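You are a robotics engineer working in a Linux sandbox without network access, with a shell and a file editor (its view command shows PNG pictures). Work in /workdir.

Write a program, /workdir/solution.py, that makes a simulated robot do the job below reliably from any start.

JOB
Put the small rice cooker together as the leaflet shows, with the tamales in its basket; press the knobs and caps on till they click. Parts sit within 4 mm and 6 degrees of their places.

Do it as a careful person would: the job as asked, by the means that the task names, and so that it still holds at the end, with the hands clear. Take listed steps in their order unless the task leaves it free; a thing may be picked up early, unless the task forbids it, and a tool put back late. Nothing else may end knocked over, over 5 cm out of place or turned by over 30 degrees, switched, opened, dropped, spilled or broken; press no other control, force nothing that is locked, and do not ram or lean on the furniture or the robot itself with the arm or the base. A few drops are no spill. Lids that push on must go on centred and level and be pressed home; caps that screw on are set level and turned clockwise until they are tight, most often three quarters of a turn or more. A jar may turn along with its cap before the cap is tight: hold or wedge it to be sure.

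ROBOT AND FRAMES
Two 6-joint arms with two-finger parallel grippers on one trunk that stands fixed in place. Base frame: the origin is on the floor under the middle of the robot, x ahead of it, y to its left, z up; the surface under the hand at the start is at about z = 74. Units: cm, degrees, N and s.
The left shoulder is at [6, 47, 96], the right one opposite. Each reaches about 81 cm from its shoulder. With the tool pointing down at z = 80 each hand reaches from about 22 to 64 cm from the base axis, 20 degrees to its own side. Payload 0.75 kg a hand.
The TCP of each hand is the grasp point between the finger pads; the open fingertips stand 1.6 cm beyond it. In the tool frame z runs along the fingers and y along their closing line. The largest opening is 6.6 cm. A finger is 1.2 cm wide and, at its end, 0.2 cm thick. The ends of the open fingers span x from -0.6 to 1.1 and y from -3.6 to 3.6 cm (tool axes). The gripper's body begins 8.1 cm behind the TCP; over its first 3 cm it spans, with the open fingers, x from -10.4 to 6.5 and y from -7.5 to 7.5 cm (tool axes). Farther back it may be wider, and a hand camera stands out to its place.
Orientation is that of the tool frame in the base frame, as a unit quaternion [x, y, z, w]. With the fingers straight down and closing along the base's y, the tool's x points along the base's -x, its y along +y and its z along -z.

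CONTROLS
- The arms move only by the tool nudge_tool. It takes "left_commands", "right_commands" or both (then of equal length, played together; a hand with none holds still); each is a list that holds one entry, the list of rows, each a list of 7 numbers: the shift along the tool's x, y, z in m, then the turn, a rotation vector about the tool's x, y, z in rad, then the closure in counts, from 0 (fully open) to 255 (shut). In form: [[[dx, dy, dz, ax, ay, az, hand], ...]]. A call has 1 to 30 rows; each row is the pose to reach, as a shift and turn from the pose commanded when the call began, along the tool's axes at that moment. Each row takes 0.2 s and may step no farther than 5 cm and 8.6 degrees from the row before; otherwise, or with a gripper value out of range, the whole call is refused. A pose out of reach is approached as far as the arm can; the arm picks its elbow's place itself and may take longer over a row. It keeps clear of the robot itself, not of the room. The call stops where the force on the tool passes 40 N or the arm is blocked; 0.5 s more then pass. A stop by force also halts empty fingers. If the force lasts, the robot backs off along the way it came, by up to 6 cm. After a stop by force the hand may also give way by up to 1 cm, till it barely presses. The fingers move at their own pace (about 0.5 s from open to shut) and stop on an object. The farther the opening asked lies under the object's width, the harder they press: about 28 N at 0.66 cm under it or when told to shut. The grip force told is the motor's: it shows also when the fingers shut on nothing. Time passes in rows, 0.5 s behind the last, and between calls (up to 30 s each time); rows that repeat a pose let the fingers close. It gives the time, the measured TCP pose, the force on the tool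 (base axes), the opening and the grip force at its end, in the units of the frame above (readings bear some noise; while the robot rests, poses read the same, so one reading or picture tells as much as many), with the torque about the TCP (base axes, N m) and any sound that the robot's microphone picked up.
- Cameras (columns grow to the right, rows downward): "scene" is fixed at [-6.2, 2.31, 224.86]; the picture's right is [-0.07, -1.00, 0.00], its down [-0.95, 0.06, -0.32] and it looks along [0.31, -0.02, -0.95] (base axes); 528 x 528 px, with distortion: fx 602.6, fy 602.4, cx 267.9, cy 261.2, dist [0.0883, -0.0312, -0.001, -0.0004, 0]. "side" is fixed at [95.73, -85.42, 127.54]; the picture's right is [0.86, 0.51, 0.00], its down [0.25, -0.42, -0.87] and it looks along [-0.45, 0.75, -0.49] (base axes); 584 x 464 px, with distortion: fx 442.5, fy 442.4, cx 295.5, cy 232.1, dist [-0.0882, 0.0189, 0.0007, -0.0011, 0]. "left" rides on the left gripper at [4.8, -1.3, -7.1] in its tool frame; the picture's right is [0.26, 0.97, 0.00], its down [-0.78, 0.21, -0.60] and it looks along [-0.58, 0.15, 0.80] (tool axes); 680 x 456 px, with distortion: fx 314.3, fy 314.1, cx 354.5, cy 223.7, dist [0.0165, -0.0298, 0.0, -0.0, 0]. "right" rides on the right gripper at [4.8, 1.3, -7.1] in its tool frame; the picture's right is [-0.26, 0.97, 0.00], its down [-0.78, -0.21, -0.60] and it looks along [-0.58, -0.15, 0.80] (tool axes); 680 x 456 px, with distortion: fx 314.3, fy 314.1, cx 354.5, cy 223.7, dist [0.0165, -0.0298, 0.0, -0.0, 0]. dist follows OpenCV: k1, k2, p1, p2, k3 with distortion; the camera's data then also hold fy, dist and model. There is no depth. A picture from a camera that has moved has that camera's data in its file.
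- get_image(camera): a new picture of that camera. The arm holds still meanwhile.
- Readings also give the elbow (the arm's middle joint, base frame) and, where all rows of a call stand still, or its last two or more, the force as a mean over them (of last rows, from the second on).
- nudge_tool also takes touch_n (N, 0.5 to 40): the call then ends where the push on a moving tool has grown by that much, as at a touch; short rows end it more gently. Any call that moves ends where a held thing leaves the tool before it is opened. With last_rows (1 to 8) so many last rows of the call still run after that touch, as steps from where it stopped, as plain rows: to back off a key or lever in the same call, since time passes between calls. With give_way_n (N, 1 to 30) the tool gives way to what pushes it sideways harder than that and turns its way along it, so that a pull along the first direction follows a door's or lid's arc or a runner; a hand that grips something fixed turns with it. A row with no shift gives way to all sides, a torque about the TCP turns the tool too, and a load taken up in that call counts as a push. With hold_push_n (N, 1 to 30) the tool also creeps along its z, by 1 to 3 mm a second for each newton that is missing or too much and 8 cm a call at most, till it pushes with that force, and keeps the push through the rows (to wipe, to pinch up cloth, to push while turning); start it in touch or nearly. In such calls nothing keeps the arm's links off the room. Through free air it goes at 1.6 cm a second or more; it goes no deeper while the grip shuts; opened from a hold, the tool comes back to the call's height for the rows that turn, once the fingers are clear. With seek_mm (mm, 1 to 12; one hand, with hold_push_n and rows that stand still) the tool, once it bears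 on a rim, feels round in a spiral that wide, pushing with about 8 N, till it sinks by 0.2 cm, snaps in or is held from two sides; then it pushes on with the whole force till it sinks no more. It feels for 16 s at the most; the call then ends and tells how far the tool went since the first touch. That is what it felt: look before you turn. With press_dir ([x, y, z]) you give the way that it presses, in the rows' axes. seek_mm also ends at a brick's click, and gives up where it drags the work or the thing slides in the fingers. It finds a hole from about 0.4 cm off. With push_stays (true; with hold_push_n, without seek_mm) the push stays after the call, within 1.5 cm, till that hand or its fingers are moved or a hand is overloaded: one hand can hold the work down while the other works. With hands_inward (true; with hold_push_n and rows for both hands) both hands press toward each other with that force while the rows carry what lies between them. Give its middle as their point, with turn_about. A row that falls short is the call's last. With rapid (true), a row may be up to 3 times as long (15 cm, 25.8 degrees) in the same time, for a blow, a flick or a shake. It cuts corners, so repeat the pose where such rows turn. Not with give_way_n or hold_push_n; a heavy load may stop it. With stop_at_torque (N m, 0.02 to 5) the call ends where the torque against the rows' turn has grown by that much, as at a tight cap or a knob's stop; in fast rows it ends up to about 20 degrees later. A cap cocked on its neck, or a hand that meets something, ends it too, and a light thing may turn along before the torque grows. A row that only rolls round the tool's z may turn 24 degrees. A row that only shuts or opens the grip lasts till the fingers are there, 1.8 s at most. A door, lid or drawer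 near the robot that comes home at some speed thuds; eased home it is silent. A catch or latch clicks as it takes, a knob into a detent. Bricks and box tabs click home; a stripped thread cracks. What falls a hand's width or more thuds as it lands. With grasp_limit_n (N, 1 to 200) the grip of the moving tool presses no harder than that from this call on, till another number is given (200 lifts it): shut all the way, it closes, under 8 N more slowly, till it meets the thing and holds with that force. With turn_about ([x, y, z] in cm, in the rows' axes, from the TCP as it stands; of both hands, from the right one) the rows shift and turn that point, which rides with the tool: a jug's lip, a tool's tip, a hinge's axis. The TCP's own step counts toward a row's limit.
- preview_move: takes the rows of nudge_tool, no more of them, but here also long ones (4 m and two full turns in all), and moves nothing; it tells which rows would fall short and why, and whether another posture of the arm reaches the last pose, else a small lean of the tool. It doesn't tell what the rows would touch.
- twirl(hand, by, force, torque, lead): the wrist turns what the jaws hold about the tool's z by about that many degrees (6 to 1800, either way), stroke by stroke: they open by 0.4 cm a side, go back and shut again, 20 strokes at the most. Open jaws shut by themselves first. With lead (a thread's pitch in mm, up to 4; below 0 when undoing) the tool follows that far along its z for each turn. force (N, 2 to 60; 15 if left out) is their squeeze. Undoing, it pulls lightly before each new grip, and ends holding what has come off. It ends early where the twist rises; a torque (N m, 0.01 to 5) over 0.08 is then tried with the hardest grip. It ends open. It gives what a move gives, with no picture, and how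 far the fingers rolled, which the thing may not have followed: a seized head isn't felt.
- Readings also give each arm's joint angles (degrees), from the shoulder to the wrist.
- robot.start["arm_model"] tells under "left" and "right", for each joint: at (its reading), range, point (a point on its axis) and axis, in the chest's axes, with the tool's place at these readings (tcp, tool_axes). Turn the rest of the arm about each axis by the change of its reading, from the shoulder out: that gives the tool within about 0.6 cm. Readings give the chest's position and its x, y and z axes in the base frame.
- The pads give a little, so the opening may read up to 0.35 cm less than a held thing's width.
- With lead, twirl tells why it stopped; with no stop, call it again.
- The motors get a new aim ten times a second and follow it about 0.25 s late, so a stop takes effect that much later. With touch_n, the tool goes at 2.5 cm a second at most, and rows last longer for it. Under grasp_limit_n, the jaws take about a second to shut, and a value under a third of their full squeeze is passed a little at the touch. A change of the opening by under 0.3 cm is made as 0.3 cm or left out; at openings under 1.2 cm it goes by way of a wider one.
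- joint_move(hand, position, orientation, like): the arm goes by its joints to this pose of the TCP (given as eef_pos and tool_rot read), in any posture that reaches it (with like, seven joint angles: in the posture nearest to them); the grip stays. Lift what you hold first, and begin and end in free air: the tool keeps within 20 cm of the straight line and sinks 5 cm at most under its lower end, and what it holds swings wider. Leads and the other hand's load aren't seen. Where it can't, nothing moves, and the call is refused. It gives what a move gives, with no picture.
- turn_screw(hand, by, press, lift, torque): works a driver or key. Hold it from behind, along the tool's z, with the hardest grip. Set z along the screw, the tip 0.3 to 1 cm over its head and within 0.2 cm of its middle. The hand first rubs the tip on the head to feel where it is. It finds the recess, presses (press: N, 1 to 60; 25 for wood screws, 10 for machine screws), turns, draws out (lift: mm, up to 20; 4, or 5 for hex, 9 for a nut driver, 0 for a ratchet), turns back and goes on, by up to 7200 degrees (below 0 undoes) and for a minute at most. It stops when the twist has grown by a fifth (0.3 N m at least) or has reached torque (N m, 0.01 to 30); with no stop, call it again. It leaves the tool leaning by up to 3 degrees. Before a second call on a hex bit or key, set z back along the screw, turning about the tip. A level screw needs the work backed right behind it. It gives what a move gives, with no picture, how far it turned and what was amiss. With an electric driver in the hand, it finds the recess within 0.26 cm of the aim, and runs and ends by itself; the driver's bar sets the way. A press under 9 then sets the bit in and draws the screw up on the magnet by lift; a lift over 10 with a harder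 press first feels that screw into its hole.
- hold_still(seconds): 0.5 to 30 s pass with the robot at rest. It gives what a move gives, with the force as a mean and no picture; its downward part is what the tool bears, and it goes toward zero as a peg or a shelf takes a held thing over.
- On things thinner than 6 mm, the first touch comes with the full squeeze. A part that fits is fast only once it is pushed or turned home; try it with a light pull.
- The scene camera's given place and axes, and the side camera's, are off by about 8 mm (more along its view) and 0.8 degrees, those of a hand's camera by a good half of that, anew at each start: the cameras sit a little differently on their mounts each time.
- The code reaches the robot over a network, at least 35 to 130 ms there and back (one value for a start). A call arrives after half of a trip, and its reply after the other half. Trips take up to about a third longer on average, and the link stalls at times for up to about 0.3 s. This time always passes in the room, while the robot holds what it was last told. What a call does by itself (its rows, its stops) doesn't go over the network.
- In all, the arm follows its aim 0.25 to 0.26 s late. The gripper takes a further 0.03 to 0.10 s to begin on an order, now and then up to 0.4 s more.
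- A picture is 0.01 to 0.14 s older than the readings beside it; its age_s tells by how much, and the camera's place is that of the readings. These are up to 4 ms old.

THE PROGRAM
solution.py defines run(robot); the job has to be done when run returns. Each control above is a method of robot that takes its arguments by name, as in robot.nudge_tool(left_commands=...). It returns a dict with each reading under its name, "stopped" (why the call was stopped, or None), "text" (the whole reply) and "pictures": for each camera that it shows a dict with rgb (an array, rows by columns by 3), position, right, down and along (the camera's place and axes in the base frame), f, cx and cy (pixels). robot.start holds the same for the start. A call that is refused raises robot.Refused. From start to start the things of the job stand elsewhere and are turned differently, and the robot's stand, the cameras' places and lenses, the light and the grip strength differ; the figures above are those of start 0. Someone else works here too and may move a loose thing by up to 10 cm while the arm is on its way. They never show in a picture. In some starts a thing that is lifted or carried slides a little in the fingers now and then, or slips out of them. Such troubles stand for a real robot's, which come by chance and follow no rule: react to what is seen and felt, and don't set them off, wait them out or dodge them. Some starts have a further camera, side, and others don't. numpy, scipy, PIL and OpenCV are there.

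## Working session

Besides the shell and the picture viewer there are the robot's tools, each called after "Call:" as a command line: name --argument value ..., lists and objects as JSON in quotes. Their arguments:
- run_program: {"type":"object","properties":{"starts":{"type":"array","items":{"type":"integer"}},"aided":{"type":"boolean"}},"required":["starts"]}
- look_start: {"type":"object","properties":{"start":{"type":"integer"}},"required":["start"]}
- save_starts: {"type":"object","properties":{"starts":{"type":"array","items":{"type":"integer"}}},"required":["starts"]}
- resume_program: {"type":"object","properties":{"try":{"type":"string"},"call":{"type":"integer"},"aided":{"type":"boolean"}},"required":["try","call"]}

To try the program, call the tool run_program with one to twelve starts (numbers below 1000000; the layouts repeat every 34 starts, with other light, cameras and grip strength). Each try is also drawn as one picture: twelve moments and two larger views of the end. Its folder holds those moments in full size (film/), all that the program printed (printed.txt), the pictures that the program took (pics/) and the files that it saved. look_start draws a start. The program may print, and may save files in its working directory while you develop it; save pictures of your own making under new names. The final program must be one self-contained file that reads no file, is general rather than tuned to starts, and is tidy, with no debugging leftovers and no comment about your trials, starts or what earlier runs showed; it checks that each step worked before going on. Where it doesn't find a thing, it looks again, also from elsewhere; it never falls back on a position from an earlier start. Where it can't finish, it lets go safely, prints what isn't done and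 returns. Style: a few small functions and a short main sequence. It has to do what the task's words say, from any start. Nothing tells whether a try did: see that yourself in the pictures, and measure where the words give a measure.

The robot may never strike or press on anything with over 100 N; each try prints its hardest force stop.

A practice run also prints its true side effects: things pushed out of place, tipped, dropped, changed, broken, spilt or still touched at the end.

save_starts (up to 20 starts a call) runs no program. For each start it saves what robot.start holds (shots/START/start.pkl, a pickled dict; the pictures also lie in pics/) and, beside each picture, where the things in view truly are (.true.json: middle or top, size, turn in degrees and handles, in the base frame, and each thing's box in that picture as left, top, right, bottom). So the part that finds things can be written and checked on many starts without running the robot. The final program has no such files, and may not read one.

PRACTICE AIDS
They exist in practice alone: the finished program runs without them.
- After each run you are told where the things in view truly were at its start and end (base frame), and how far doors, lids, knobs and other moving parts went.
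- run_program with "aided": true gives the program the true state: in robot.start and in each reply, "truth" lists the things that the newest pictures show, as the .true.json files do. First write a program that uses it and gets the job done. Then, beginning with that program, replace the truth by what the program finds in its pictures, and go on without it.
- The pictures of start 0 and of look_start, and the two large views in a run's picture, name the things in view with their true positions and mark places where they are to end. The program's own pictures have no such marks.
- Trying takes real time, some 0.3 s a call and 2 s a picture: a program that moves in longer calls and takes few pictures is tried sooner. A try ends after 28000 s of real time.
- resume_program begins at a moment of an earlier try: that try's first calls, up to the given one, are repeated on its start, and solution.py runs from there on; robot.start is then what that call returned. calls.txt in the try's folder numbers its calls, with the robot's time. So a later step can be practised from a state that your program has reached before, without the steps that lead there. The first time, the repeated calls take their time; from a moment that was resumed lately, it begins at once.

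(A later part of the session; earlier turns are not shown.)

View /workdir/v/a.png

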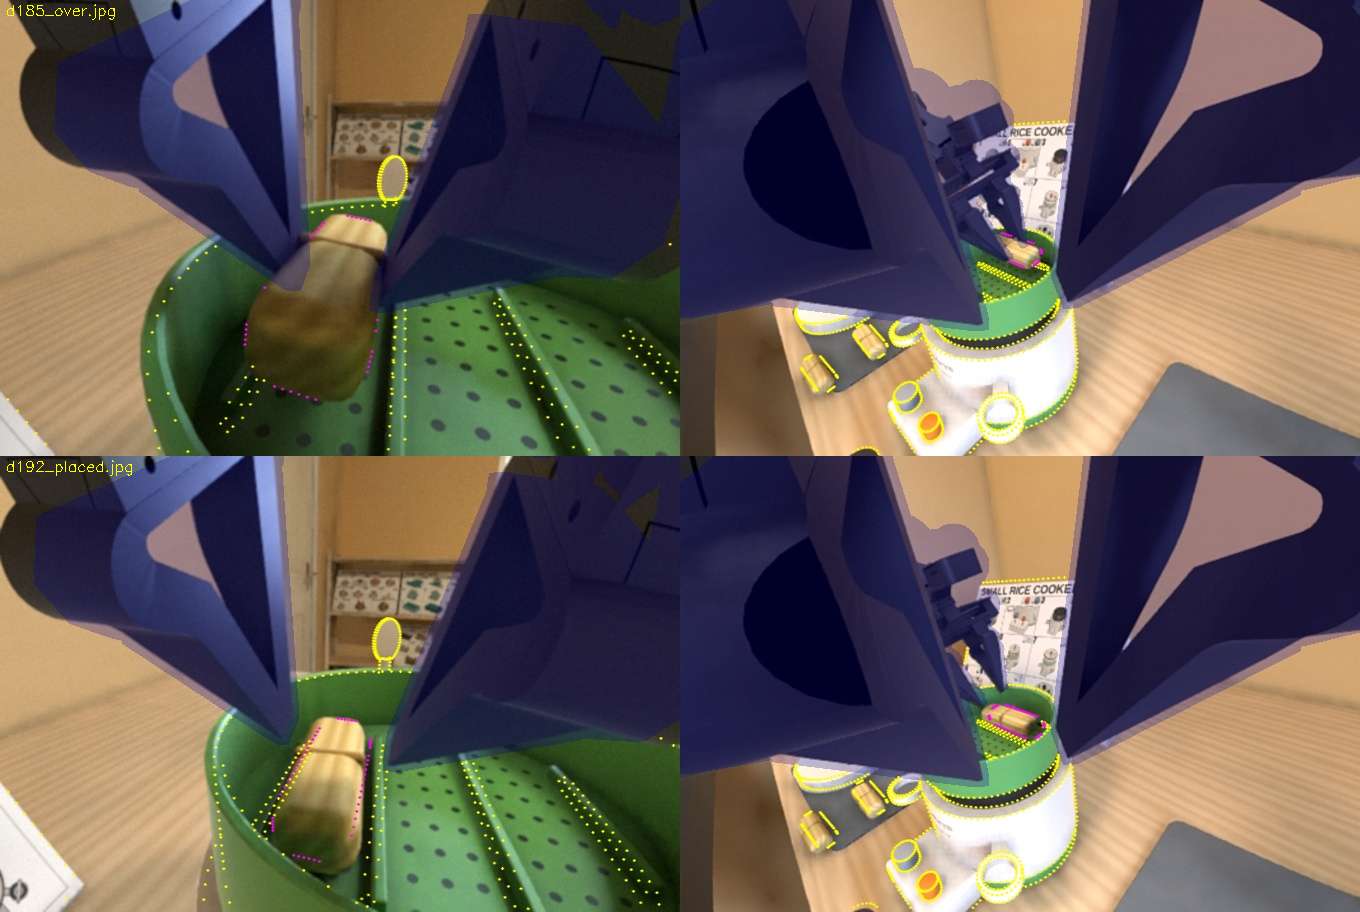

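```bash
cd /workdir; wc -l src/* dev/*.py
```

```text
    80 src/a_geometry.py
   173 src/b_shapes.py
   136 src/c_vision.py
   124 src/d_belief.py
   198 src/e_arm.py
   164 src/f_find.py
   134 src/g_plan.py
   236 src/h_cell.py
   306 src/i_job.py
    12 dev/an1.py
    27 dev/an2.py
    29 dev/an3.py
    17 dev/an4.py
    34 dev/an5.py
    31 dev/an6.py
    13 dev/an7.py
    88 dev/ba.py
    11 dev/ba2.py
    58 dev/base.py
    40 dev/c1.py
    13 dev/c2.py
    32 dev/c3.py
   303 dev/core.py
    50 dev/dbg.py
    61 dev/dims.py
    35 dev/ex1.py
    17 dev/ex2.py
    21 dev/ex3.py
    58 dev/fing.py
    10 dev/grid.py
    27 dev/k1.py
    21 dev/k2.py
    10 dev/k3.py
    15 dev/k4.py
    27 dev/k5.py
     6 dev/k6.py
    36 dev/k7.py
    16 dev/m1.py
    21 dev/m2.py
    15 dev/mont.py
    64 dev/off.py
    24 dev/p1.py
    17 dev/p2.py
    44 dev/p3.py
    16 dev/p4.py
    22 dev/p5.py
    11 dev/plot.py
     7 dev/q1.py
     6 dev/q2.py
    14 dev/q3.py
     5 dev/q4.py
    17 dev/q5.py
    15 dev/q6.py
    20 dev/rec.py
    37 dev/score.py
  1638 dev/sol.py
    19 dev/t1.py
    27 dev/t2.py
    17 dev/t3.py
    50 dev/t4.py
    10 dev/t5.py
  4785 total
```

```bash
cd /workdir; cat src/i_job.py; cat dev/m1.py
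```

```text
# ---------------------------------------------------------------- handling

# A part, the one that bears it, its place on that and its turn against the body; the height over that place
# where it has to find its way in, the height where it is clear of everything, and whether it clicks.
Step = namedtuple("Step", "name base offset yaw entry clear click")
STEPS = (
    Step("timer knob", "body", (-2.6, -12.9, 4.04), 0, 0.78, 0.9, True),
    Step("button cap", "body", (2.6, -12.9, 4.04), 0, 0.78, 0.9, True),
    Step("pot", "body", (0, 0, 3.98), 0, 7.45, 7.6, False),
    Step("basket", "pot", (0, 0, 8.63), 0, 0.6, 0.8, False),
    Step("tamale", "basket", (0, 4.24, 1.2), 0, 0.0, 0.5, False),
    Step("tamale", "basket", (0, -4.24, 1.2), 0, 0.0, 0.5, False),
    Step("tamale", "basket", (0, 0, 1.2), 0, 0.0, 0.5, False),
    Step("inner lid", "basket", (0, 0, 4.28), 0, 0.7, 0.8, False),
    Step("outer lid", "inner lid", (0, 0, 0.2), 0, 2.0, 4.2, False),
    Step("float valve", "outer lid", (-5.5, 0, 1.15), 0, 1.22, 1.3, False),
    Step("vent cap", "outer lid", (5.5, 0, 2.4), 0, 0.9, 1.2, True),
    Step("lid knob", "inner lid", (0, 0, 4.2), 0, 0.9, 1.0, True),
    Step("paddle holder", "body", (9.3, -8.4, 3.95), 0, 4.45, 4.5, False),
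    Step("drip cup", "body", (-9.3, -8.4, 5.22), 0, 3.18, 3.2, False),
    Step("paddle", "paddle holder", (0, 0, 0.45), 47.9, 5.65, 5.8, False),
)
HOVER = 2.4

# Where a part is tried, three times a look, relative to where it is believed to go in.
PECKS = np.vstack([np.zeros((2, 3)), turn(EZ, 137.5 * np.arange(16)) @ EX * np.linspace(0.08, 0.25, 16)[:, None]])


def seat(things, step):
    """Where the part belongs, going by where the part that bears it now is."""
    base, body = (next(thing for thing in things if thing.name == name) for name in (step.base, "body"))
    axes = body.pose[:3, :3]
    if step.base in ("basket", "outer lid"):
        axes = axes @ turn(EZ, wrap(heading((inv(body.pose) @ base.pose)[:3, 0]), KINDS[step.base].period))
    return frame(base.pose[:3, 3], axes) @ upright(step.offset, step.yaw)


def variants(step):
    """The poses, relative to the seat, in which the part may be let go, and how little each is liked."""
    turns = [upright((0, 0, 0), yaw) for yaw in range(0, 360, KINDS[step.name].period or 10)]
    if step.name != "tamale":
        return [(shifted(pose, 0.4 * EZ * (step.name == "pot")), 0.0) for pose in turns]
    return [(frame((0, 0, drop + 0.011 * abs(lean)), turn(EX, lean)) @ pose, abs(lean) / 12 + 2 * drop)
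            for pose in turns for lean in range(-21, 22, 7) for drop in (0.05, 0.45)]


def misfit(part, goal):
    """The part's offset from the goal, its tilt and its turn against it."""
    local, period = inv(goal) @ part.pose, KINDS[part.name].period
    return local[:3, 3], angle(local[:3, 2], EZ), wrap(heading(local[:3, 0]), period) if period else 0.0


def tool_goal(arm, target, rise=0.0):
    """The tool pose that brings the held part, as it now sits in the fingers, over the target."""
    part, target = arm.held, shifted(target, rise * EZ)
    held = inv(arm.tool.pose) @ part.pose
    if not KINDS[part.name].period:
        target = target @ upright((0, 0, 0), heading((arm.grasp @ held)[:3, 0]))
    return target @ inv(held)


def holding(arm):
    return arm.held is not None and arm.opening > HOLDS[arm.held.name].width / 2


def pick(cell, part, move, lift):
    """Takes the part up, after seeing that it is still where it was."""
    arm, hold = move.arm, HOLDS[part.name]
    cell.withdraw(cell.partner(arm))
    for room in (3.0, 2.0, 1.4, hold.room):
        opening = min(hold.width + max(room, hold.room), WIDEST)
        if gaps(*arm.balls(arm.solve(part.pose @ move.grasp), opening), cell.things, 0) > 0.3:
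            break
    arm.set_fingers(opening)
    cell.travel(arm, arm.solve(part.pose @ move.grasp @ frame(-BACK_OFF * EZ)))
    cell.lost.add(part)
    for _ in range(2):
        view = cell.view(arm)
        share = cell.track([view], part, part, 2)
        check("pick", cell, part, share, [view])  # DBG
        if share < FAIR:
            raise Trouble(f"the {part.name} is not where it was")
        cell.refresh([view])
        for _ in range(3):
            if np.linalg.norm(arm.lag(part.pose @ move.grasp)) > 0.22:
                arm.move(part.pose @ move.grasp)
    arm.set_fingers(0, grasp_limit_n=5 if part.name == "tamale" else 200)
    note("grip", arm.opening, arm.reading("finger_force"), arm.lag(part.pose @ move.grasp))  # DBG
    if not -0.55 < arm.opening - hold.width < 0.3 or arm.opening < hold.width / 2:
        arm.set_fingers(opening)
        raise Trouble(f"the fingers missed the {part.name}")
    aside = apply(inv(arm.tool.pose) @ part.pose @ move.grasp, PAD)[1]
    arm.pinch.local, arm.held, arm.grasp, arm.clicked = frame(PAD), part, move.grasp, False
    cell.attach(part, arm.pinch, spread(0.02, 0.1))
    part.local = shifted(part.local, -aside * EY)
    cell.belief.doubt(arm.pinch, spread(0.1, 1.5 if part.name in (*BIG, "tamale", "paddle") else 0.7))
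    arm.move(shifted(arm.tool.pose, lift * EZ))
    examine(cell, arm, [cell.view(arm)])


def examine(cell, arm, views):
    """Sees how the part sits in the fingers, allowing for more and more of a slide."""
    part, best = arm.held, (-1, None)
    before = cell.belief.save()
    for scale, tries in ((1, 2), (4, 5)):
        cell.belief.doubt(arm.pinch, scale * spread((0.1, 0.03, 0.1), 1.2 if part.name in BIG else (0.4, 1, 0.4)), 1)
        share = cell.track(views, part, arm.pinch, tries) - 0.015 * scale
        best = max(best, (share, cell.belief.save()), key=lambda option: option[0])
        cell.belief.restore(before)
        if share > SURE:
            break
    cell.belief.restore(best[1])
    cell.refresh(views)
    check("held", cell, part, best[0], views)  # DBG
    if best[0] < 0.2 or not holding(arm):
        raise Trouble(f"the {part.name} has slipped")


def watch(cell, arm):
    """Takes a hand to where its camera sees the whole cooker."""
    x, y, _ = cell.named("body")[0].pose[:3, 3]
    cell.travel(arm, spot(arm, x - 13, y * arm.side + 22, 105, -62, 30))


def look_over(cell, step, arm, eyes):
    """Sees anew where the cooker stands and how the part is held over it."""
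    body, base, views = cell.named("body")[0], cell.named(step.base)[0], [cell.view(eye) for eye in eyes]
    cell.belief.doubt(body, spread((0.05, 0.05, 0.01), (0.02, 0.02, 0.1)), 1)
    cell.belief.doubt(base, spread((0.03, 0.03, 0.01), (0.02, 0.02, 0.7 * (step.base == "outer lid"))), 1)
    share = max(cell.track(views, thing, thing, 2) for thing in {body, base})
    examine(cell, arm, views)
    check("over", cell, arm.held, share, views, step)  # DBG
    if share < FAIR:
        cell.lost.add(body)
        raise Trouble("the cooker is not where it was")


def peck(arm, goal, entry):
    """Comes down lightly on the entry, from just above. Tells whether the part has gone in."""
    def height():
        return arm.lag(goal)[2]

    arm.move(shifted(goal, (entry + 0.3) * EZ), 0.3)
    free = arm.reading("contact_force")[2]
    for _ in range(3):
        arm.move(shifted(goal, (entry - 0.6) * EZ), 0.2)
        note("peck", arm.lag(goal), "of", entry, "F", free, arm.reading("contact_force"))  # DBG
        if height() < entry - 0.3 or arm.reading("contact_force")[2] > free + 3:
            break
    return height() < entry - 0.3


def press_home(arm, goal):
    """Pushes harder and harder, as long as the part is well in, till it clicks."""
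    for force in (8, 15, 21, 27):
        if not arm.clicked and arm.lag(goal)[2] < (0.6 if force == 8 else 0.4):
            arm.push(force)
            note("push", force, arm.lag(goal), arm.reading("contact_force"))  # DBG
    arm.push(0)
    return arm.clicked


def insert(cell, step, arm, variant, eyes):
    """Lines the held part up from above, always ending on the way down, and tries round till it goes in."""
    def goal(rise=0.0):
        return tool_goal(arm, seat(cell.things, step) @ variant, rise)

    entry, refusals = step.entry - variant[2, 3], 0
    for offsets in PECKS.reshape(-1, 3, 3):
        for rise in (step.clear + 1.2, max(entry, 0) + 0.9):
            look_over(cell, step, arm, eyes)
            arm.move(goal(rise), 0.3)
        for offset in offsets:
            if entry <= 0 or peck(arm, shifted(goal(), offset), entry):
                for _ in range(3):
                    if arm.lag(goal())[2] > 0.2 and not arm.clicked:
                        arm.move(goal(), 0.3)
                check("down", cell, arm.held, 0, [], step)  # DBG
                if press_home(arm, goal()) if step.click else arm.lag(goal())[2] < 0.45:
                    return
                refusals += 1
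                break
            arm.move(goal(entry + 1.0), 0.3)
        arm.move(goal(step.clear + HOVER))
        if refusals > 1:
            break
    raise Trouble(f"the {step.name} does not go in")


def place(cell, step, arm, variant):
    """Puts the held part in its seat, lets go of it and looks how it has come to sit."""
    part, body, eyes = arm.held, cell.named("body")[0], [arm]
    cell.travel(arm, arm.solve(tool_goal(arm, seat(cell.things, step) @ variant, step.clear + HOVER)))
    if step.name in (*BIG, "tamale", "paddle"):
        watch(cell, cell.partner(arm))
        eyes.append(cell.partner(arm))
    insert(cell, step, arm, variant, eyes)
    part.parent, part.local = None, seat(cell.things, step) @ upright((0, 0, 0), heading(variant[:3, 0]))
    cell.attach(part, body, spread((0.2, 0.2, 0.15), (1.5, 1.5, 2.5)) if not step.click else spread(0.05, 0.5))
    part.clicked = step.click
    let_go(arm)
    cell.belief.doubt(body, spread((0.1, 0.1, 0.01), (0.02, 0.02, 0.3)), 1)
    views = [cell.view(eye) for eye in eyes]
    cell.refresh(views)
    share = cell.track(views, part, part, 4)
    check("placed", cell, part, share, views, step)  # DBG
    if share < FAIR and not step.click:
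        raise Trouble(f"the {part.name} is not to be seen in its place")
    cell.lost.discard(part)


def let_go(arm):
    hold, arm.held = HOLDS[arm.held.name], None
    arm.set_fingers(hold.width + hold.room)
    arm.move(arm.tool.pose @ frame(-BACK_OFF * EZ))


def set_down(cell, arm, target):
    """Puts the held part on the table."""
    part = arm.held
    cell.travel(arm, arm.solve(tool_goal(arm, target, HOVER)))
    with contextlib.suppress(Trouble):
        examine(cell, arm, [cell.view(arm)])
    arm.move(tool_goal(arm, target, 0.8))
    with contextlib.suppress(Trouble):
        for _ in range(3):
            if arm.lag(tool_goal(arm, target))[2] > 0.15:
                arm.move(tool_goal(arm, target, -0.1), 0.2)
    cell.put(part, target)
    let_go(arm)


def free_hand(cell, step, arm):
    """Puts down what the hand holds and takes it out from among the things."""
    arm.set_fingers(0 if arm.held else max(arm.opening, 1))
    if holding(arm):
        part, grasp = arm.held, np.array([arm.grasp, inv(arm.held.pose) @ arm.tool.pose])
        rest = min(cell.rests(part), key=lambda rest: grasp_costs(
            arm, part.name, rest, grasp, HOVER, cell.others(part)).clip(0, 50).sum())
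        if cell.clearance(arm, arm.q[None])[0] < 0.5:
            arm.move(shifted(arm.tool.pose, 3 * EZ))
        set_down(cell, arm, rest)
    elif arm.held:
        part, goal = arm.held, seat(cell.things, step)
        below = np.linalg.norm(misfit(part, goal)[0][:2]) < 2
        part.parent, part.local = None, goal if below else upright((*part.pose[:2, 3], TABLE))
        cell.attach(part, cell.named("body")[0] if below else None, spread(0.3, 3))
        let_go(arm)
    elif cell.clearance(arm, arm.q[None])[0] < 1.5:
        arm.move(arm.tool.pose @ frame(-BACK_OFF * EZ))


def recover(cell, step):
    """After trouble: frees the hands and finds what was lost sight of, on the cooker or on the table."""
    for arm in cell.arms:
        free_hand(cell, step, arm)
    for thing in sorted(cell.lost, key=lambda thing: thing.name != "body"):
        if thing.parent or thing.name == "body":
            for arm in cell.arms:
                watch(cell, arm)
            views = [cell.view(arm) for arm in cell.arms]
            cell.refresh(views)
            cell.belief.doubt(thing, spread(0.7, 4), 1)
            share = cell.track(views, thing, thing, 8)
            check("inspect", cell, thing, share, views)  # DBG
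            if share > (FAIR if thing.parent else SURE):
                cell.lost.discard(thing)
                continue
        cell.search(thing)


def seated(cell, step, part):
    offset, tilt, yaw = misfit(part, seat(cell.things, step))
    close = np.linalg.norm(offset[:2]) < 0.33 and abs(offset[2]) < 0.4 and max(tilt, abs(yaw)) < 4.5
    return part.clicked if step.click else close


def next_move(cell, step, part):
    goal = seat(cell.things, step)
    lift = step.clear + 1 if part.parent else 4.5 if part.name == "paddle" else 2.0
    return plan(cell.arms, part, lift, [(goal @ pose, cost) for pose, cost in variants(step)], step.clear + HOVER,
                cell.others(part), cell.rests(part)), lift


def fit_part(cell, step, part):
    """Brings the part to its seat, in as many moves and attempts as it takes."""
    troubled = False
    for _ in range(10):
        try:
            if troubled:
                recover(cell, step)
            troubled = False
            if seated(cell, step, part):
                return
            move, lift = next_move(cell, step, part)
            variant = inv(seat(cell.things, step)) @ move.target
            note("plan", step.name, move.arm.name, round(move.cost, 2), move.final, "tilt", angle(move.grasp[:3, 2], -EZ).round(), "lean", angle(variant[:3, 2], EZ).round(), variant[2, 3].round(1))  # DBG
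            pick(cell, part, move, lift)
            if move.final:
                place(cell, step, move.arm, variant)
            else:
                set_down(cell, move.arm, move.target)
        except Trouble as trouble:
            note("TROUBLE", trouble)  # DBG
            troubled = True
    raise Trouble(f"the {part.name} could not be put in its place")
def report(cell):
    for arm in cell.arms: watch(cell,arm)
    for v in [cell.view(a) for a in cell.arms]+[cell.view()]: pass
def run(robot):
    r=Rec(robot); STATE['robot']=r
    try:
        if RESUME: cell,first=restore(RESUME,r)
        else: cell=Cell(r); cell.survey(); first=0; checkpoint(cell,'0',0)
        for i,step in list(enumerate(STEPS))[first:]:
            parts=[t for t in cell.named(step.name) if t.parent is None]
            part=parts[0]
            fit_part(cell,step,part); checkpoint(cell,str(i+1),i+1)
        report(cell); print('ALL DONE')
    except Exception: traceback.print_exc(file=__import__('sys').stdout)
    r.save(); print('\n'*2500)
RESUME=None
```

```bash
cd /workdir; cat src/a_geometry.py src/b_shapes.py src/c_vision.py
```

```text
"""Assembles the small rice cooker. Units are cm, degrees and N; poses are 4 x 4 matrices."""
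import contextlib
import functools
import itertools
from collections import namedtuple

import cv2
import numpy as np
from scipy.spatial import cKDTree
from scipy.spatial.transform import Rotation

# ---------------------------------------------------------------- geometry

EX, EY, EZ = np.eye(3)
TABLE = 74.0


class Trouble(Exception):
    """A step did not work out."""


def unit(v):
    return v / np.maximum(np.linalg.norm(v, axis=-1, keepdims=True), 1e-9)


def frame(position=(0, 0, 0), rotation=np.eye(3)):
    pose = np.zeros(np.broadcast_shapes(np.shape(position)[:-1], np.shape(rotation)[:-2]) + (4, 4))
    pose[..., :3, :3], pose[..., :3, 3], pose[..., 3, 3] = rotation, position, 1
    return pose


def inv(pose):
    return np.linalg.inv(pose)


def apply(pose, points):
    """The points in the pose's parent frame; a stack of poses gives a stack of results."""
    origin = pose[:3, 3] if pose.ndim == 2 else pose[..., None, :3, 3]
    return np.asarray(points, float) @ np.swapaxes(pose[..., :3, :3], -1, -2) + origin


def turn(axis, degrees):
    """Rotation matrices about a unit axis."""
    a = np.radians(degrees)[..., None, None]
    cross = np.cross(np.eye(3), axis)
    return np.eye(3) + np.sin(a) * cross + (1 - np.cos(a)) * (cross @ cross)


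def upright(position, yaw=0.0):
    return frame(position, turn(EZ, yaw))


def angle(a, b):
    return np.degrees(np.arccos(np.clip(np.sum(unit(a) * unit(b), -1), -1, 1)))


def heading(v):
    return np.degrees(np.arctan2(v[..., 1], v[..., 0]))


def wrap(degrees, period=360):
    return (degrees + period / 2) % period - period / 2


def shifted(pose, by):
    return frame(pose[..., :3, 3] + by, pose[..., :3, :3])


def twisted(pose, twist):
    """The pose after a shift and a turn (rad) about its own origin, both in its parent's axes."""
    return frame(pose[:3, 3] + twist[:3], Rotation.from_rotvec(twist[3:]).as_matrix() @ pose[:3, :3])


def twist_between(a, b):
    return np.r_[b[:3, 3] - a[:3, 3], Rotation.from_matrix(b[:3, :3] @ a[:3, :3].T).as_rotvec()]


def spread(position, degrees):
    """Standard deviations of a twist, from numbers or triples."""
    return np.r_[np.broadcast_to(position, 3), np.radians(np.broadcast_to(degrees, 3))]
# ---------------------------------------------------------------- shapes

class Shape:
    """A union of tubes and boxes, with samples along the edges that a camera can see."""

    def __init__(self):
        self.tubes, self.boxes, self.edges = [], [], np.zeros((0, 12))

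    def edge(self, points, tangents, normals, rounding, swing=45, crease=0.5):
        """Edge samples: the surface normal swings by +-swing about `normals`, round `points`."""
        columns = np.broadcast_arrays(points, tangents, normals, [rounding, np.radians(swing), crease])
        self.edges = np.vstack([self.edges, np.hstack(columns)])
        return self

    def line(self, a, b, count, normal, rounding=0.0, swing=0, crease=1):
        return self.edge(np.linspace(a, b, count + 2)[1:-1], unit(np.subtract(b, a)), normal, rounding, swing, crease)

    def rim(self, radius, z, out, up, rounding=0.08, at=(0, 0), crease=0.5):
        radial = turn(EZ, np.arange(0, 360, 12 if radius < 3 else 4)) @ EX
        points = radial * (radius - out * rounding) + [*at, z - up * rounding]
        return self.edge(points, np.cross(EZ, radial), unit(out * radial + up * EZ), rounding,
                         45 if out and up else 90, crease)

    def tube(self, radius, z0, z1, bore=0, at=(0, 0), rounding=0.08, rims=True):
        self.tubes.append((*at, z0, z1, radius, bore, 0.06 + 0.3 * rounding))
        self.line((*at, z0), (*at, z1), int(np.clip(3 * (z1 - z0), 1, 14)), EX, radius, 180, 0)
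        if rims:
            self.rim(radius, z0, 1, -1, rounding, at).rim(radius, z1, 1, 1, rounding, at)
        if rims and bore:
            self.rim(bore, z1, -1, 1, rounding, at)
        return self

    def box(self, centre, half, rounding):
        self.boxes.append((*centre, *half, 0.06 + 0.45 * rounding))
        core = np.array(half) - rounding
        for i, along in enumerate(np.eye(3)):
            u, v = np.roll(along, 1), np.roll(along, 2)
            for side in (u + v, u - v, v - u, -u - v):
                self.line(centre + (side - along) * core, centre + (side + along) * core, min(int(4 * half[i]) + 1, 14),
                          unit(side), rounding, 45, 0.3 * (rounding < 0.5))
        return self

    def outline(self, eye):
        """Points, tangents, outward normals and weights of the edges that face the eye."""
        p, t, m = self.edges[:, :3], self.edges[:, 3:6], self.edges[:, 6:9]
        rounding, swing, crease = self.edges[:, 9:].T
        sight = eye - p
        sight -= np.sum(sight * t, 1)[:, None] * t
        sine = np.minimum(rounding / (np.linalg.norm(sight, axis=1) + 1e-6), 1)[:, None]
        sight = unit(sight)
        aside = np.sqrt(1 - sine ** 2) * np.cross(t, sight)
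        normals = np.array([sine * sight + aside, sine * sight - aside, m])
        weight = 1.0 * (np.sum(normals * m, 2) >= np.cos(swing))
        weight[2] = crease * (np.sum(sight * m, 1) > np.sin(swing))
        k, i = np.nonzero(weight)
        return p[i] + rounding[i, None] * normals[k, i], t[i], normals[k, i], weight[k, i]

    def hides(self, points, eye):
        """Which of the points this shape hides from the eye."""
        ray = eye - points
        ray[np.abs(ray) < 1e-9] = 1e-9
        hidden = np.zeros(len(points), bool)
        for x, y, z0, z1, radius, bore, slack in self.tubes:
            span = np.sort((np.array([[z0 + slack], [z1 - slack]]) - points[:, 2]) / ray[:, 2], 0).clip(0, 1)
            start, way = points[:, :2] - (x, y), ray[:, :2]
            nearest = np.clip(-np.sum(start * way, 1) / np.sum(way * way, 1), *span)
            r = np.linalg.norm(start + np.array([nearest, *span])[..., None] * way, axis=2)
            hidden |= (span[1] > span[0]) & (r[0] < radius - slack) & (r[1:].max(0) > bore + slack * (bore > 0))
        for box in np.array(self.boxes):
            half = box[3:6] - box[6]
            span = np.sort([(box[:3] - half - points) / ray, (box[:3] + half - points) / ray], 0)
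            hidden |= span[0].max(1).clip(0) < span[1].min(1).clip(None, 1)
        return hidden

    def hulls(self):
        """The corner points of each convex piece."""
        ring, corners = turn(EZ, np.arange(0, 360, 20)) @ EX, np.array(list(itertools.product((-1, 1), repeat=3)))
        return ([np.vstack([ring * radius + [x, y, z] for z in (z0, z1)]) for x, y, z0, z1, radius, *_ in self.tubes]
                + [box[:3] + corners * box[3:6] for box in np.array(self.boxes)])

    def corners(self):
        return np.vstack(self.hulls())

    def distance(self, points):
        """Signed distance of the points from the shape; narrow bores count as filled."""
        best = np.full(len(points), np.inf)
        gaps = [np.abs(points - box[:3]) - box[3:6] for box in np.array(self.boxes)]
        for x, y, z0, z1, radius, bore, _ in self.tubes:
            r = np.hypot(points[:, 0] - x, points[:, 1] - y)
            across = np.maximum(r - radius, bore - r) if bore > 3 else r - radius
            gaps.append(np.c_[across, np.maximum(z0 - points[:, 2], points[:, 2] - z1)])
        for gap in gaps:
            best = np.minimum(best, np.linalg.norm(gap.clip(0), axis=1) + gap.max(1).clip(None, 0))
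        return best


def body_shape():
    """Origin under the axis; x to the right as seen from the console, y to the back."""
    shape = Shape().tube(9.2, 1.7, 11.5, 7.72, rims=False).tube(8.87, 0, 3.3, rims=False)
    shape.rim(9.2, 11.5, 1, 1, 0.02, crease=0.2).rim(7.72, 11.5, -1, 1, 0.05, crease=0).rim(7.72, 11.27, 1, 1, 0.01)
    shape.rim(9.2, 1.7, 1, -1, 0.3).rim(8.87, 0, 1, -1, 0.05).box((0, -10.5, 2.02), (5.0, 4.5, 2.02), 0.6)
    for x in (-2.6, 2.6):
        shape.tube(0.4, 4.0, 4.9, at=(x, -12.9), rounding=0.05)
    return shape.tube(2.37, 7.3, 8.4, 1.87, (-9.3, -8.4), 0.06).tube(2.07, 7.3, 8.4, 1.57, (9.3, -8.4), 0.06)


def pot_shape():
    return Shape().tube(7.5, 0, 9.4, 7.3, rims=False).rim(7.5, 0, 1, -1, 0.2).rim(7.4, 9.4, 0, 1, 0.1)


def basket_shape():
    shape = Shape().tube(8.37, 0.74, 5.0, 8.12, rims=False).tube(8.2, 0.6, 1.2, rims=False)
    for y, half in ((2.12, 4.95), (-2.12, 4.95), (6.36, 3.5), (-6.36, 3.5)):
        shape.box((0, y, 1.435), (half, 0.18, 0.235), 0.02)
    return shape.rim(8.37, 0.74, 1, -1).rim(8.245, 5.0, 0, 1, 0.125)


def outer_lid_shape():
    shape = Shape().tube(8.95, 0, 2.4, rounding=0.15).tube(1.7, 2.4, 4.0, 0.9)
    return shape.tube(1.0, 2.4, 3.6, 0.57, (5.5, 0)).rim(0.5, 2.4, -1, 1, 0.02, (-5.5, 0), 1)


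def paddle_shape():
    shape = Shape().tube(0.9, 0, 10.2)
    shape.boxes += [(0, 0, 13.3, 2.4, 0.3, 1.9, 0.15), (0, 0, 13.3, 1.3, 0.3, 3.55, 0.15)]
    radial = turn(EY, np.arange(-150, 151, 7.5)) @ EZ
    outward = unit(radial / [2.6, 1, 3.7])
    for face in (EY, -EY):
        shape.edge(radial * [2.55, 0, 3.65] + 13.3 * EZ + 0.25 * face, np.cross(EY, outward), unit(outward + face), 0.05)
    return shape


def leaflet_shape():
    shape, corners = Shape(), np.array([(0, -21.1, 0), (0, 21.1, 0), (0, 21.1, 30), (0, -21.1, 30)])
    shape.boxes.append((0.3, 0, 15, 0.3, 21.1, 15, 0.15))
    for a, b in zip(corners, np.roll(corners, 1, 0)):
        shape.line(a, b, 30, unit(a + b - 30 * EZ), 0.01, 90, 0)
    return shape


def finger_edges(opening):
    """The sharp edges of both fingers in the tool frame."""
    shape, tip, heel = Shape(), (0.88, 0, 1.64), (-0.12, 0, 1.64)
    for side in (1, -1):
        for a, b, count in ((tip, heel, 6), (heel, (-2.12, 0.55, -4), 20), ((0.88, 0.2, 1.64), (1.72, 1.97, -2.5), 20)):
            a, b = (np.add(p, opening / 2 * EY) * [1, side, 1] for p in (a, b))
            shape.line(a, b, count, unit([4.8, 0, -7.1] - a))
    return shape


def finger_hulls(opening):
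    """Corner points of the convex pieces of both fingers in the tool frame."""
    blade = [(x, y, 1.64) for x in (-0.12, 0.88) for y in (0, 0.2)]
    blade += [(1.95, 0.5, -3.6), (1.9, 2.35, -3.3), (-2.55, 0.65, -5.2), (-2.55, 2.5, -5.2)]
    knuckle = [(x, y, z) for y in (0.55, 2.5) for x, z in ((1.9, -3.4), (2.4, -4.2), (2.45, -5), (1.9, -5.6), (-2.5, -5.2))]
    return [np.add(piece, opening / 2 * EY) * [1, side, 1] for side in (1, -1) for piece in (blade, knuckle)]


SHAPES = {
    "body": body_shape(), "pot": pot_shape(), "basket": basket_shape(), "outer lid": outer_lid_shape(),
    "inner lid": Shape().tube(8.42, 0.72, 0.98, rounding=0.05).tube(0.8, 1.0, 4.2).tube(0.53, 4.2, 5.2),
    "drip cup": Shape().tube(2.29, 3.18, 4.8, 1.65).tube(1.68, 0, 3.18),
    "paddle holder": Shape().tube(1.99, 4.45, 6.1, 1.13).tube(1.42, 0, 4.45),
    "float valve": Shape().tube(0.79, 1.22, 2.7).tube(0.4, 0, 1.22, rounding=0.04),
    "lid knob": Shape().tube(1.9, 0, 1.79).rim(1.05, 2.2, 1, 1, 0.02),
    "vent cap": Shape().tube(1.45, 0, 1.7, rounding=0.12),
    "timer knob": Shape().tube(1.35, 0, 1.8, rounding=0.12),
    "button cap": Shape().tube(1.05, 0, 1.6, rounding=0.12),
    "tamale": Shape().box((0, 0, 1.14), (4.0, 1.39, 1.14), 0.74),
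    "paddle": paddle_shape(), "leaflet": leaflet_shape(),
    "paddle socket": Shape().tube(1.5, 0, 3.45, 0.92), "valve socket": Shape().tube(1.02, 0, 1.0, 0.45),
}
# ---------------------------------------------------------------- pictures

GAMMA = 2.2
WOOD = (188, 154, 114)


def table_grid(cell, low=(22, -68), high=(84, 68)):
    x, y = np.meshgrid(np.arange(low[0], high[0], cell), np.arange(low[1], high[1], cell))
    return np.dstack([x, y, np.full_like(x, TABLE + 0.2, float)])


def sample(image, pixels):
    flat = np.float32(pixels).reshape(len(pixels), -1, 2)
    values = cv2.remap(image, flat, None, cv2.INTER_LINEAR, borderMode=cv2.BORDER_REPLICATE)
    return values.reshape(pixels.shape[:-1] + image.shape[2:])


def camera_pose(picture):
    axes = np.array([picture["right"], picture["down"], picture["along"]], float).T
    return frame(picture["position"], Rotation.from_matrix(axes).as_matrix())


class View:
    """One picture, with the camera that took it."""

    def __init__(self, picture, camera):
        self.rgb, self.camera, self.pose = picture["rgb"], camera, camera.pose
        self.focal = np.array([picture["f"], picture.get("fy", picture["f"])])
        self.centre = np.array([picture["cx"], picture["cy"]])
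        self.dist = np.array(picture.get("dist", np.zeros(5)), float)
        self.free = np.ones(self.rgb.shape[:2], np.uint8)
        self.layers = [self.slopes(0.7, 1), self.slopes(2.5, 2.5)]

    def slopes(self, blur, boost):
        """Slopes in linear light, and the gain that evens them out between dark and bright places."""
        tone = cv2.GaussianBlur(np.float32(self.rgb / 255) ** GAMMA, (0, 0), blur)
        level = cv2.blur(tone.mean(2), (3, 3)) ** (1 / GAMMA) + 0.02
        gain = boost * 40 / (level + 0.2) / (GAMMA * level ** (GAMMA - 1))
        return [cv2.Sobel(tone, cv2.CV_32F, *order, scale=1 / 8) for order in ((1, 0), (0, 1))] + [gain]

    def without(self, hulls, margin):
        """The picture's free part less the convex hulls of these point sets."""
        covered = np.zeros_like(self.free)
        for points in hulls:
            if np.all((points - self.pose[:3, 3]) @ self.pose[:3, 2] > -1):
                cv2.fillConvexPoly(covered, cv2.convexHull(np.int32(self.project(points).clip(-3000, 3000))), 1)
        return self.free * (1 - cv2.dilate(covered, np.ones((2 * margin + 1,) * 2, np.uint8)))

    def cover(self, centres, radii):
        """Takes the balls out of the picture's free part."""
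        offsets = centres - self.pose[:3, 3]
        depth, distance = offsets @ self.pose[:3, 2], np.linalg.norm(offsets, axis=1)
        ahead = depth > 0.5 * distance
        sizes = (self.focal[0] * radii * distance)[ahead] / depth[ahead] ** 2 + 3
        for pixel, size in zip(self.project(centres[ahead]), sizes):
            cv2.circle(self.free, np.int32(pixel), int(size), 0, -1)

    def fineness(self, thing):
        """How much wider than usual the thing's edges scatter in this picture, because it is near."""
        nearest = np.linalg.norm(apply(thing.pose, thing.shape.corners) - self.pose[:3, 3], axis=1).min()
        return float(np.clip(self.focal[0] / nearest / 22, 1, 2))

    def colours(self):
        """Lightness, redness and blueness of each pixel, as log ratios to those of the wooden table."""
        pixels = self.project(table_grid(1.5).reshape(-1, 3))
        seen = np.float32(sample(self.rgb, np.vstack([pixels[self.shows(pixels)], self.centre])))
        seen = seen[(seen[:, 2] < 0.78 * seen[:, 0]) & (seen[:, 0] > seen[:, 1]) & (seen[:, 0] > 60)]
        log = np.log((self.rgb + np.float32(8)) / (np.median(np.vstack([seen, WOOD]), 0) + 8))
        return np.float32(np.dstack([log.mean(2), log[..., 0] - log[..., 1], log[..., 2] - log[..., 1]]))

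    def project(self, points):
        local = (points - self.pose[:3, 3]) @ self.pose[:3, :3]
        xy = local[..., :2] / np.maximum(local[..., 2:], 0.05)
        x, y = xy[..., :1], xy[..., 1:]
        k1, k2, p1, p2, k3 = self.dist
        r2 = np.minimum(x * x + y * y, 2.2)
        xy = xy * (1 + r2 * (k1 + r2 * (k2 + r2 * k3)) + 2 * p1 * y + 2 * p2 * x) + r2 * [p2, p1]
        return xy * self.focal + self.centre

    def shows(self, pixels):
        size = np.array(self.free.shape[::-1])
        cell = np.clip(pixels, 0, size - 1).astype(int)
        return np.all((pixels > 2) & (pixels < size - 3), -1) & (self.free[cell[..., 1], cell[..., 0]] > 0)

    def edginess(self, pixels, normals, coarse=False):
        """Strength (0..1) of an edge across the normals at pixels (samples, places, 2), and the raw slope."""
        gx, gy, gain = (sample(layer, pixels) for layer in self.layers[int(coarse)])
        nx, ny = normals[:, None, :1], normals[:, None, 1:]
        across = np.linalg.norm(gx * nx + gy * ny, axis=2)
        excess = ((across - 1.5 * np.linalg.norm(gy * nx - gx * ny, axis=2)) * gain - 0.15).clip(0)
        return excess / (excess + 1.2), across

    def outline(self, thing, others):
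        """Points, pixels, outward pixel normals and weights of the thing's visible edges."""
        eye, pose = self.pose[:3, 3], thing.pose
        points, tangents, normals, weight = thing.shape.outline(apply(inv(pose), eye))
        points, ahead, outward = (apply(pose, points + 0.02 * d) for d in (0, tangents, normals))
        pixels = self.project(points)
        keep = self.shows(pixels)
        for other in [thing] + [other for other in others if other is not thing]:
            if keep.any():
                local = inv(other.pose)
                keep[keep] = ~other.shape.hides(apply(local, points[keep]), apply(local, eye))
        points, pixels = points[keep], pixels[keep]
        across = unit(self.project(ahead[keep]) - pixels)[:, ::-1] * [1, -1]
        across *= np.where(np.sum(across * (self.project(outward[keep]) - pixels), 1) < 0, -1, 1)[:, None]
        return points, pixels, across, weight[keep]

    def peaks(self, pixels, normals, reach):
        """Offsets and strengths of the picture's edges along each normal."""
        steps = np.arange(-np.ceil(reach) - 1, np.ceil(reach) + 2)
        strength, slope = self.edginess(pixels[:, None] + steps[:, None] * normals[:, None], normals)
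        before, here, after = slope[:, :-2], slope[:, 1:-1], slope[:, 2:]
        peak = (here > before) & (here >= after)
        offsets = steps[1:-1] + peak * 0.5 * (after - before) / np.maximum(2 * here - before - after, 1e-6)
        return offsets, strength[:, 1:-1] * peak

    def support(self, thing, others, reach=1.5):
        """The share of the thing's visible outline that lies on edges, and how much outline there is."""
        _, pixels, normals, weight = self.outline(thing, others)
        if len(pixels) < 4:
            return 0.0, 0.0
        reach *= self.fineness(thing)
        offsets, strength = self.peaks(pixels, normals, reach)
        return weight @ (strength * (np.abs(offsets) < reach)).max(1) / weight.sum(), weight.sum()

    def best_shift(self, pixels, normals, weight, reach):
        """The shift in pixels that lays an outline best on the picture's edges."""
        pick = np.linspace(0, len(pixels) - 1, min(len(pixels), 200)).astype(int)
        steps = np.linspace(-reach, reach, 51)
        shifts = np.stack(np.meshgrid(steps, steps), -1).reshape(-1, 2)
        places = pixels[pick, None] + shifts
        strength = np.where(self.shows(places), self.edginess(places, normals[pick], reach > 25)[0], 0.15)
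        score = cv2.GaussianBlur((weight[pick] @ strength).reshape(51, 51), (0, 0), 1.0).ravel()
        return shifts[np.argmax(score * (1 - 0.15 * np.sum(shifts ** 2, 1) / reach ** 2))]
```

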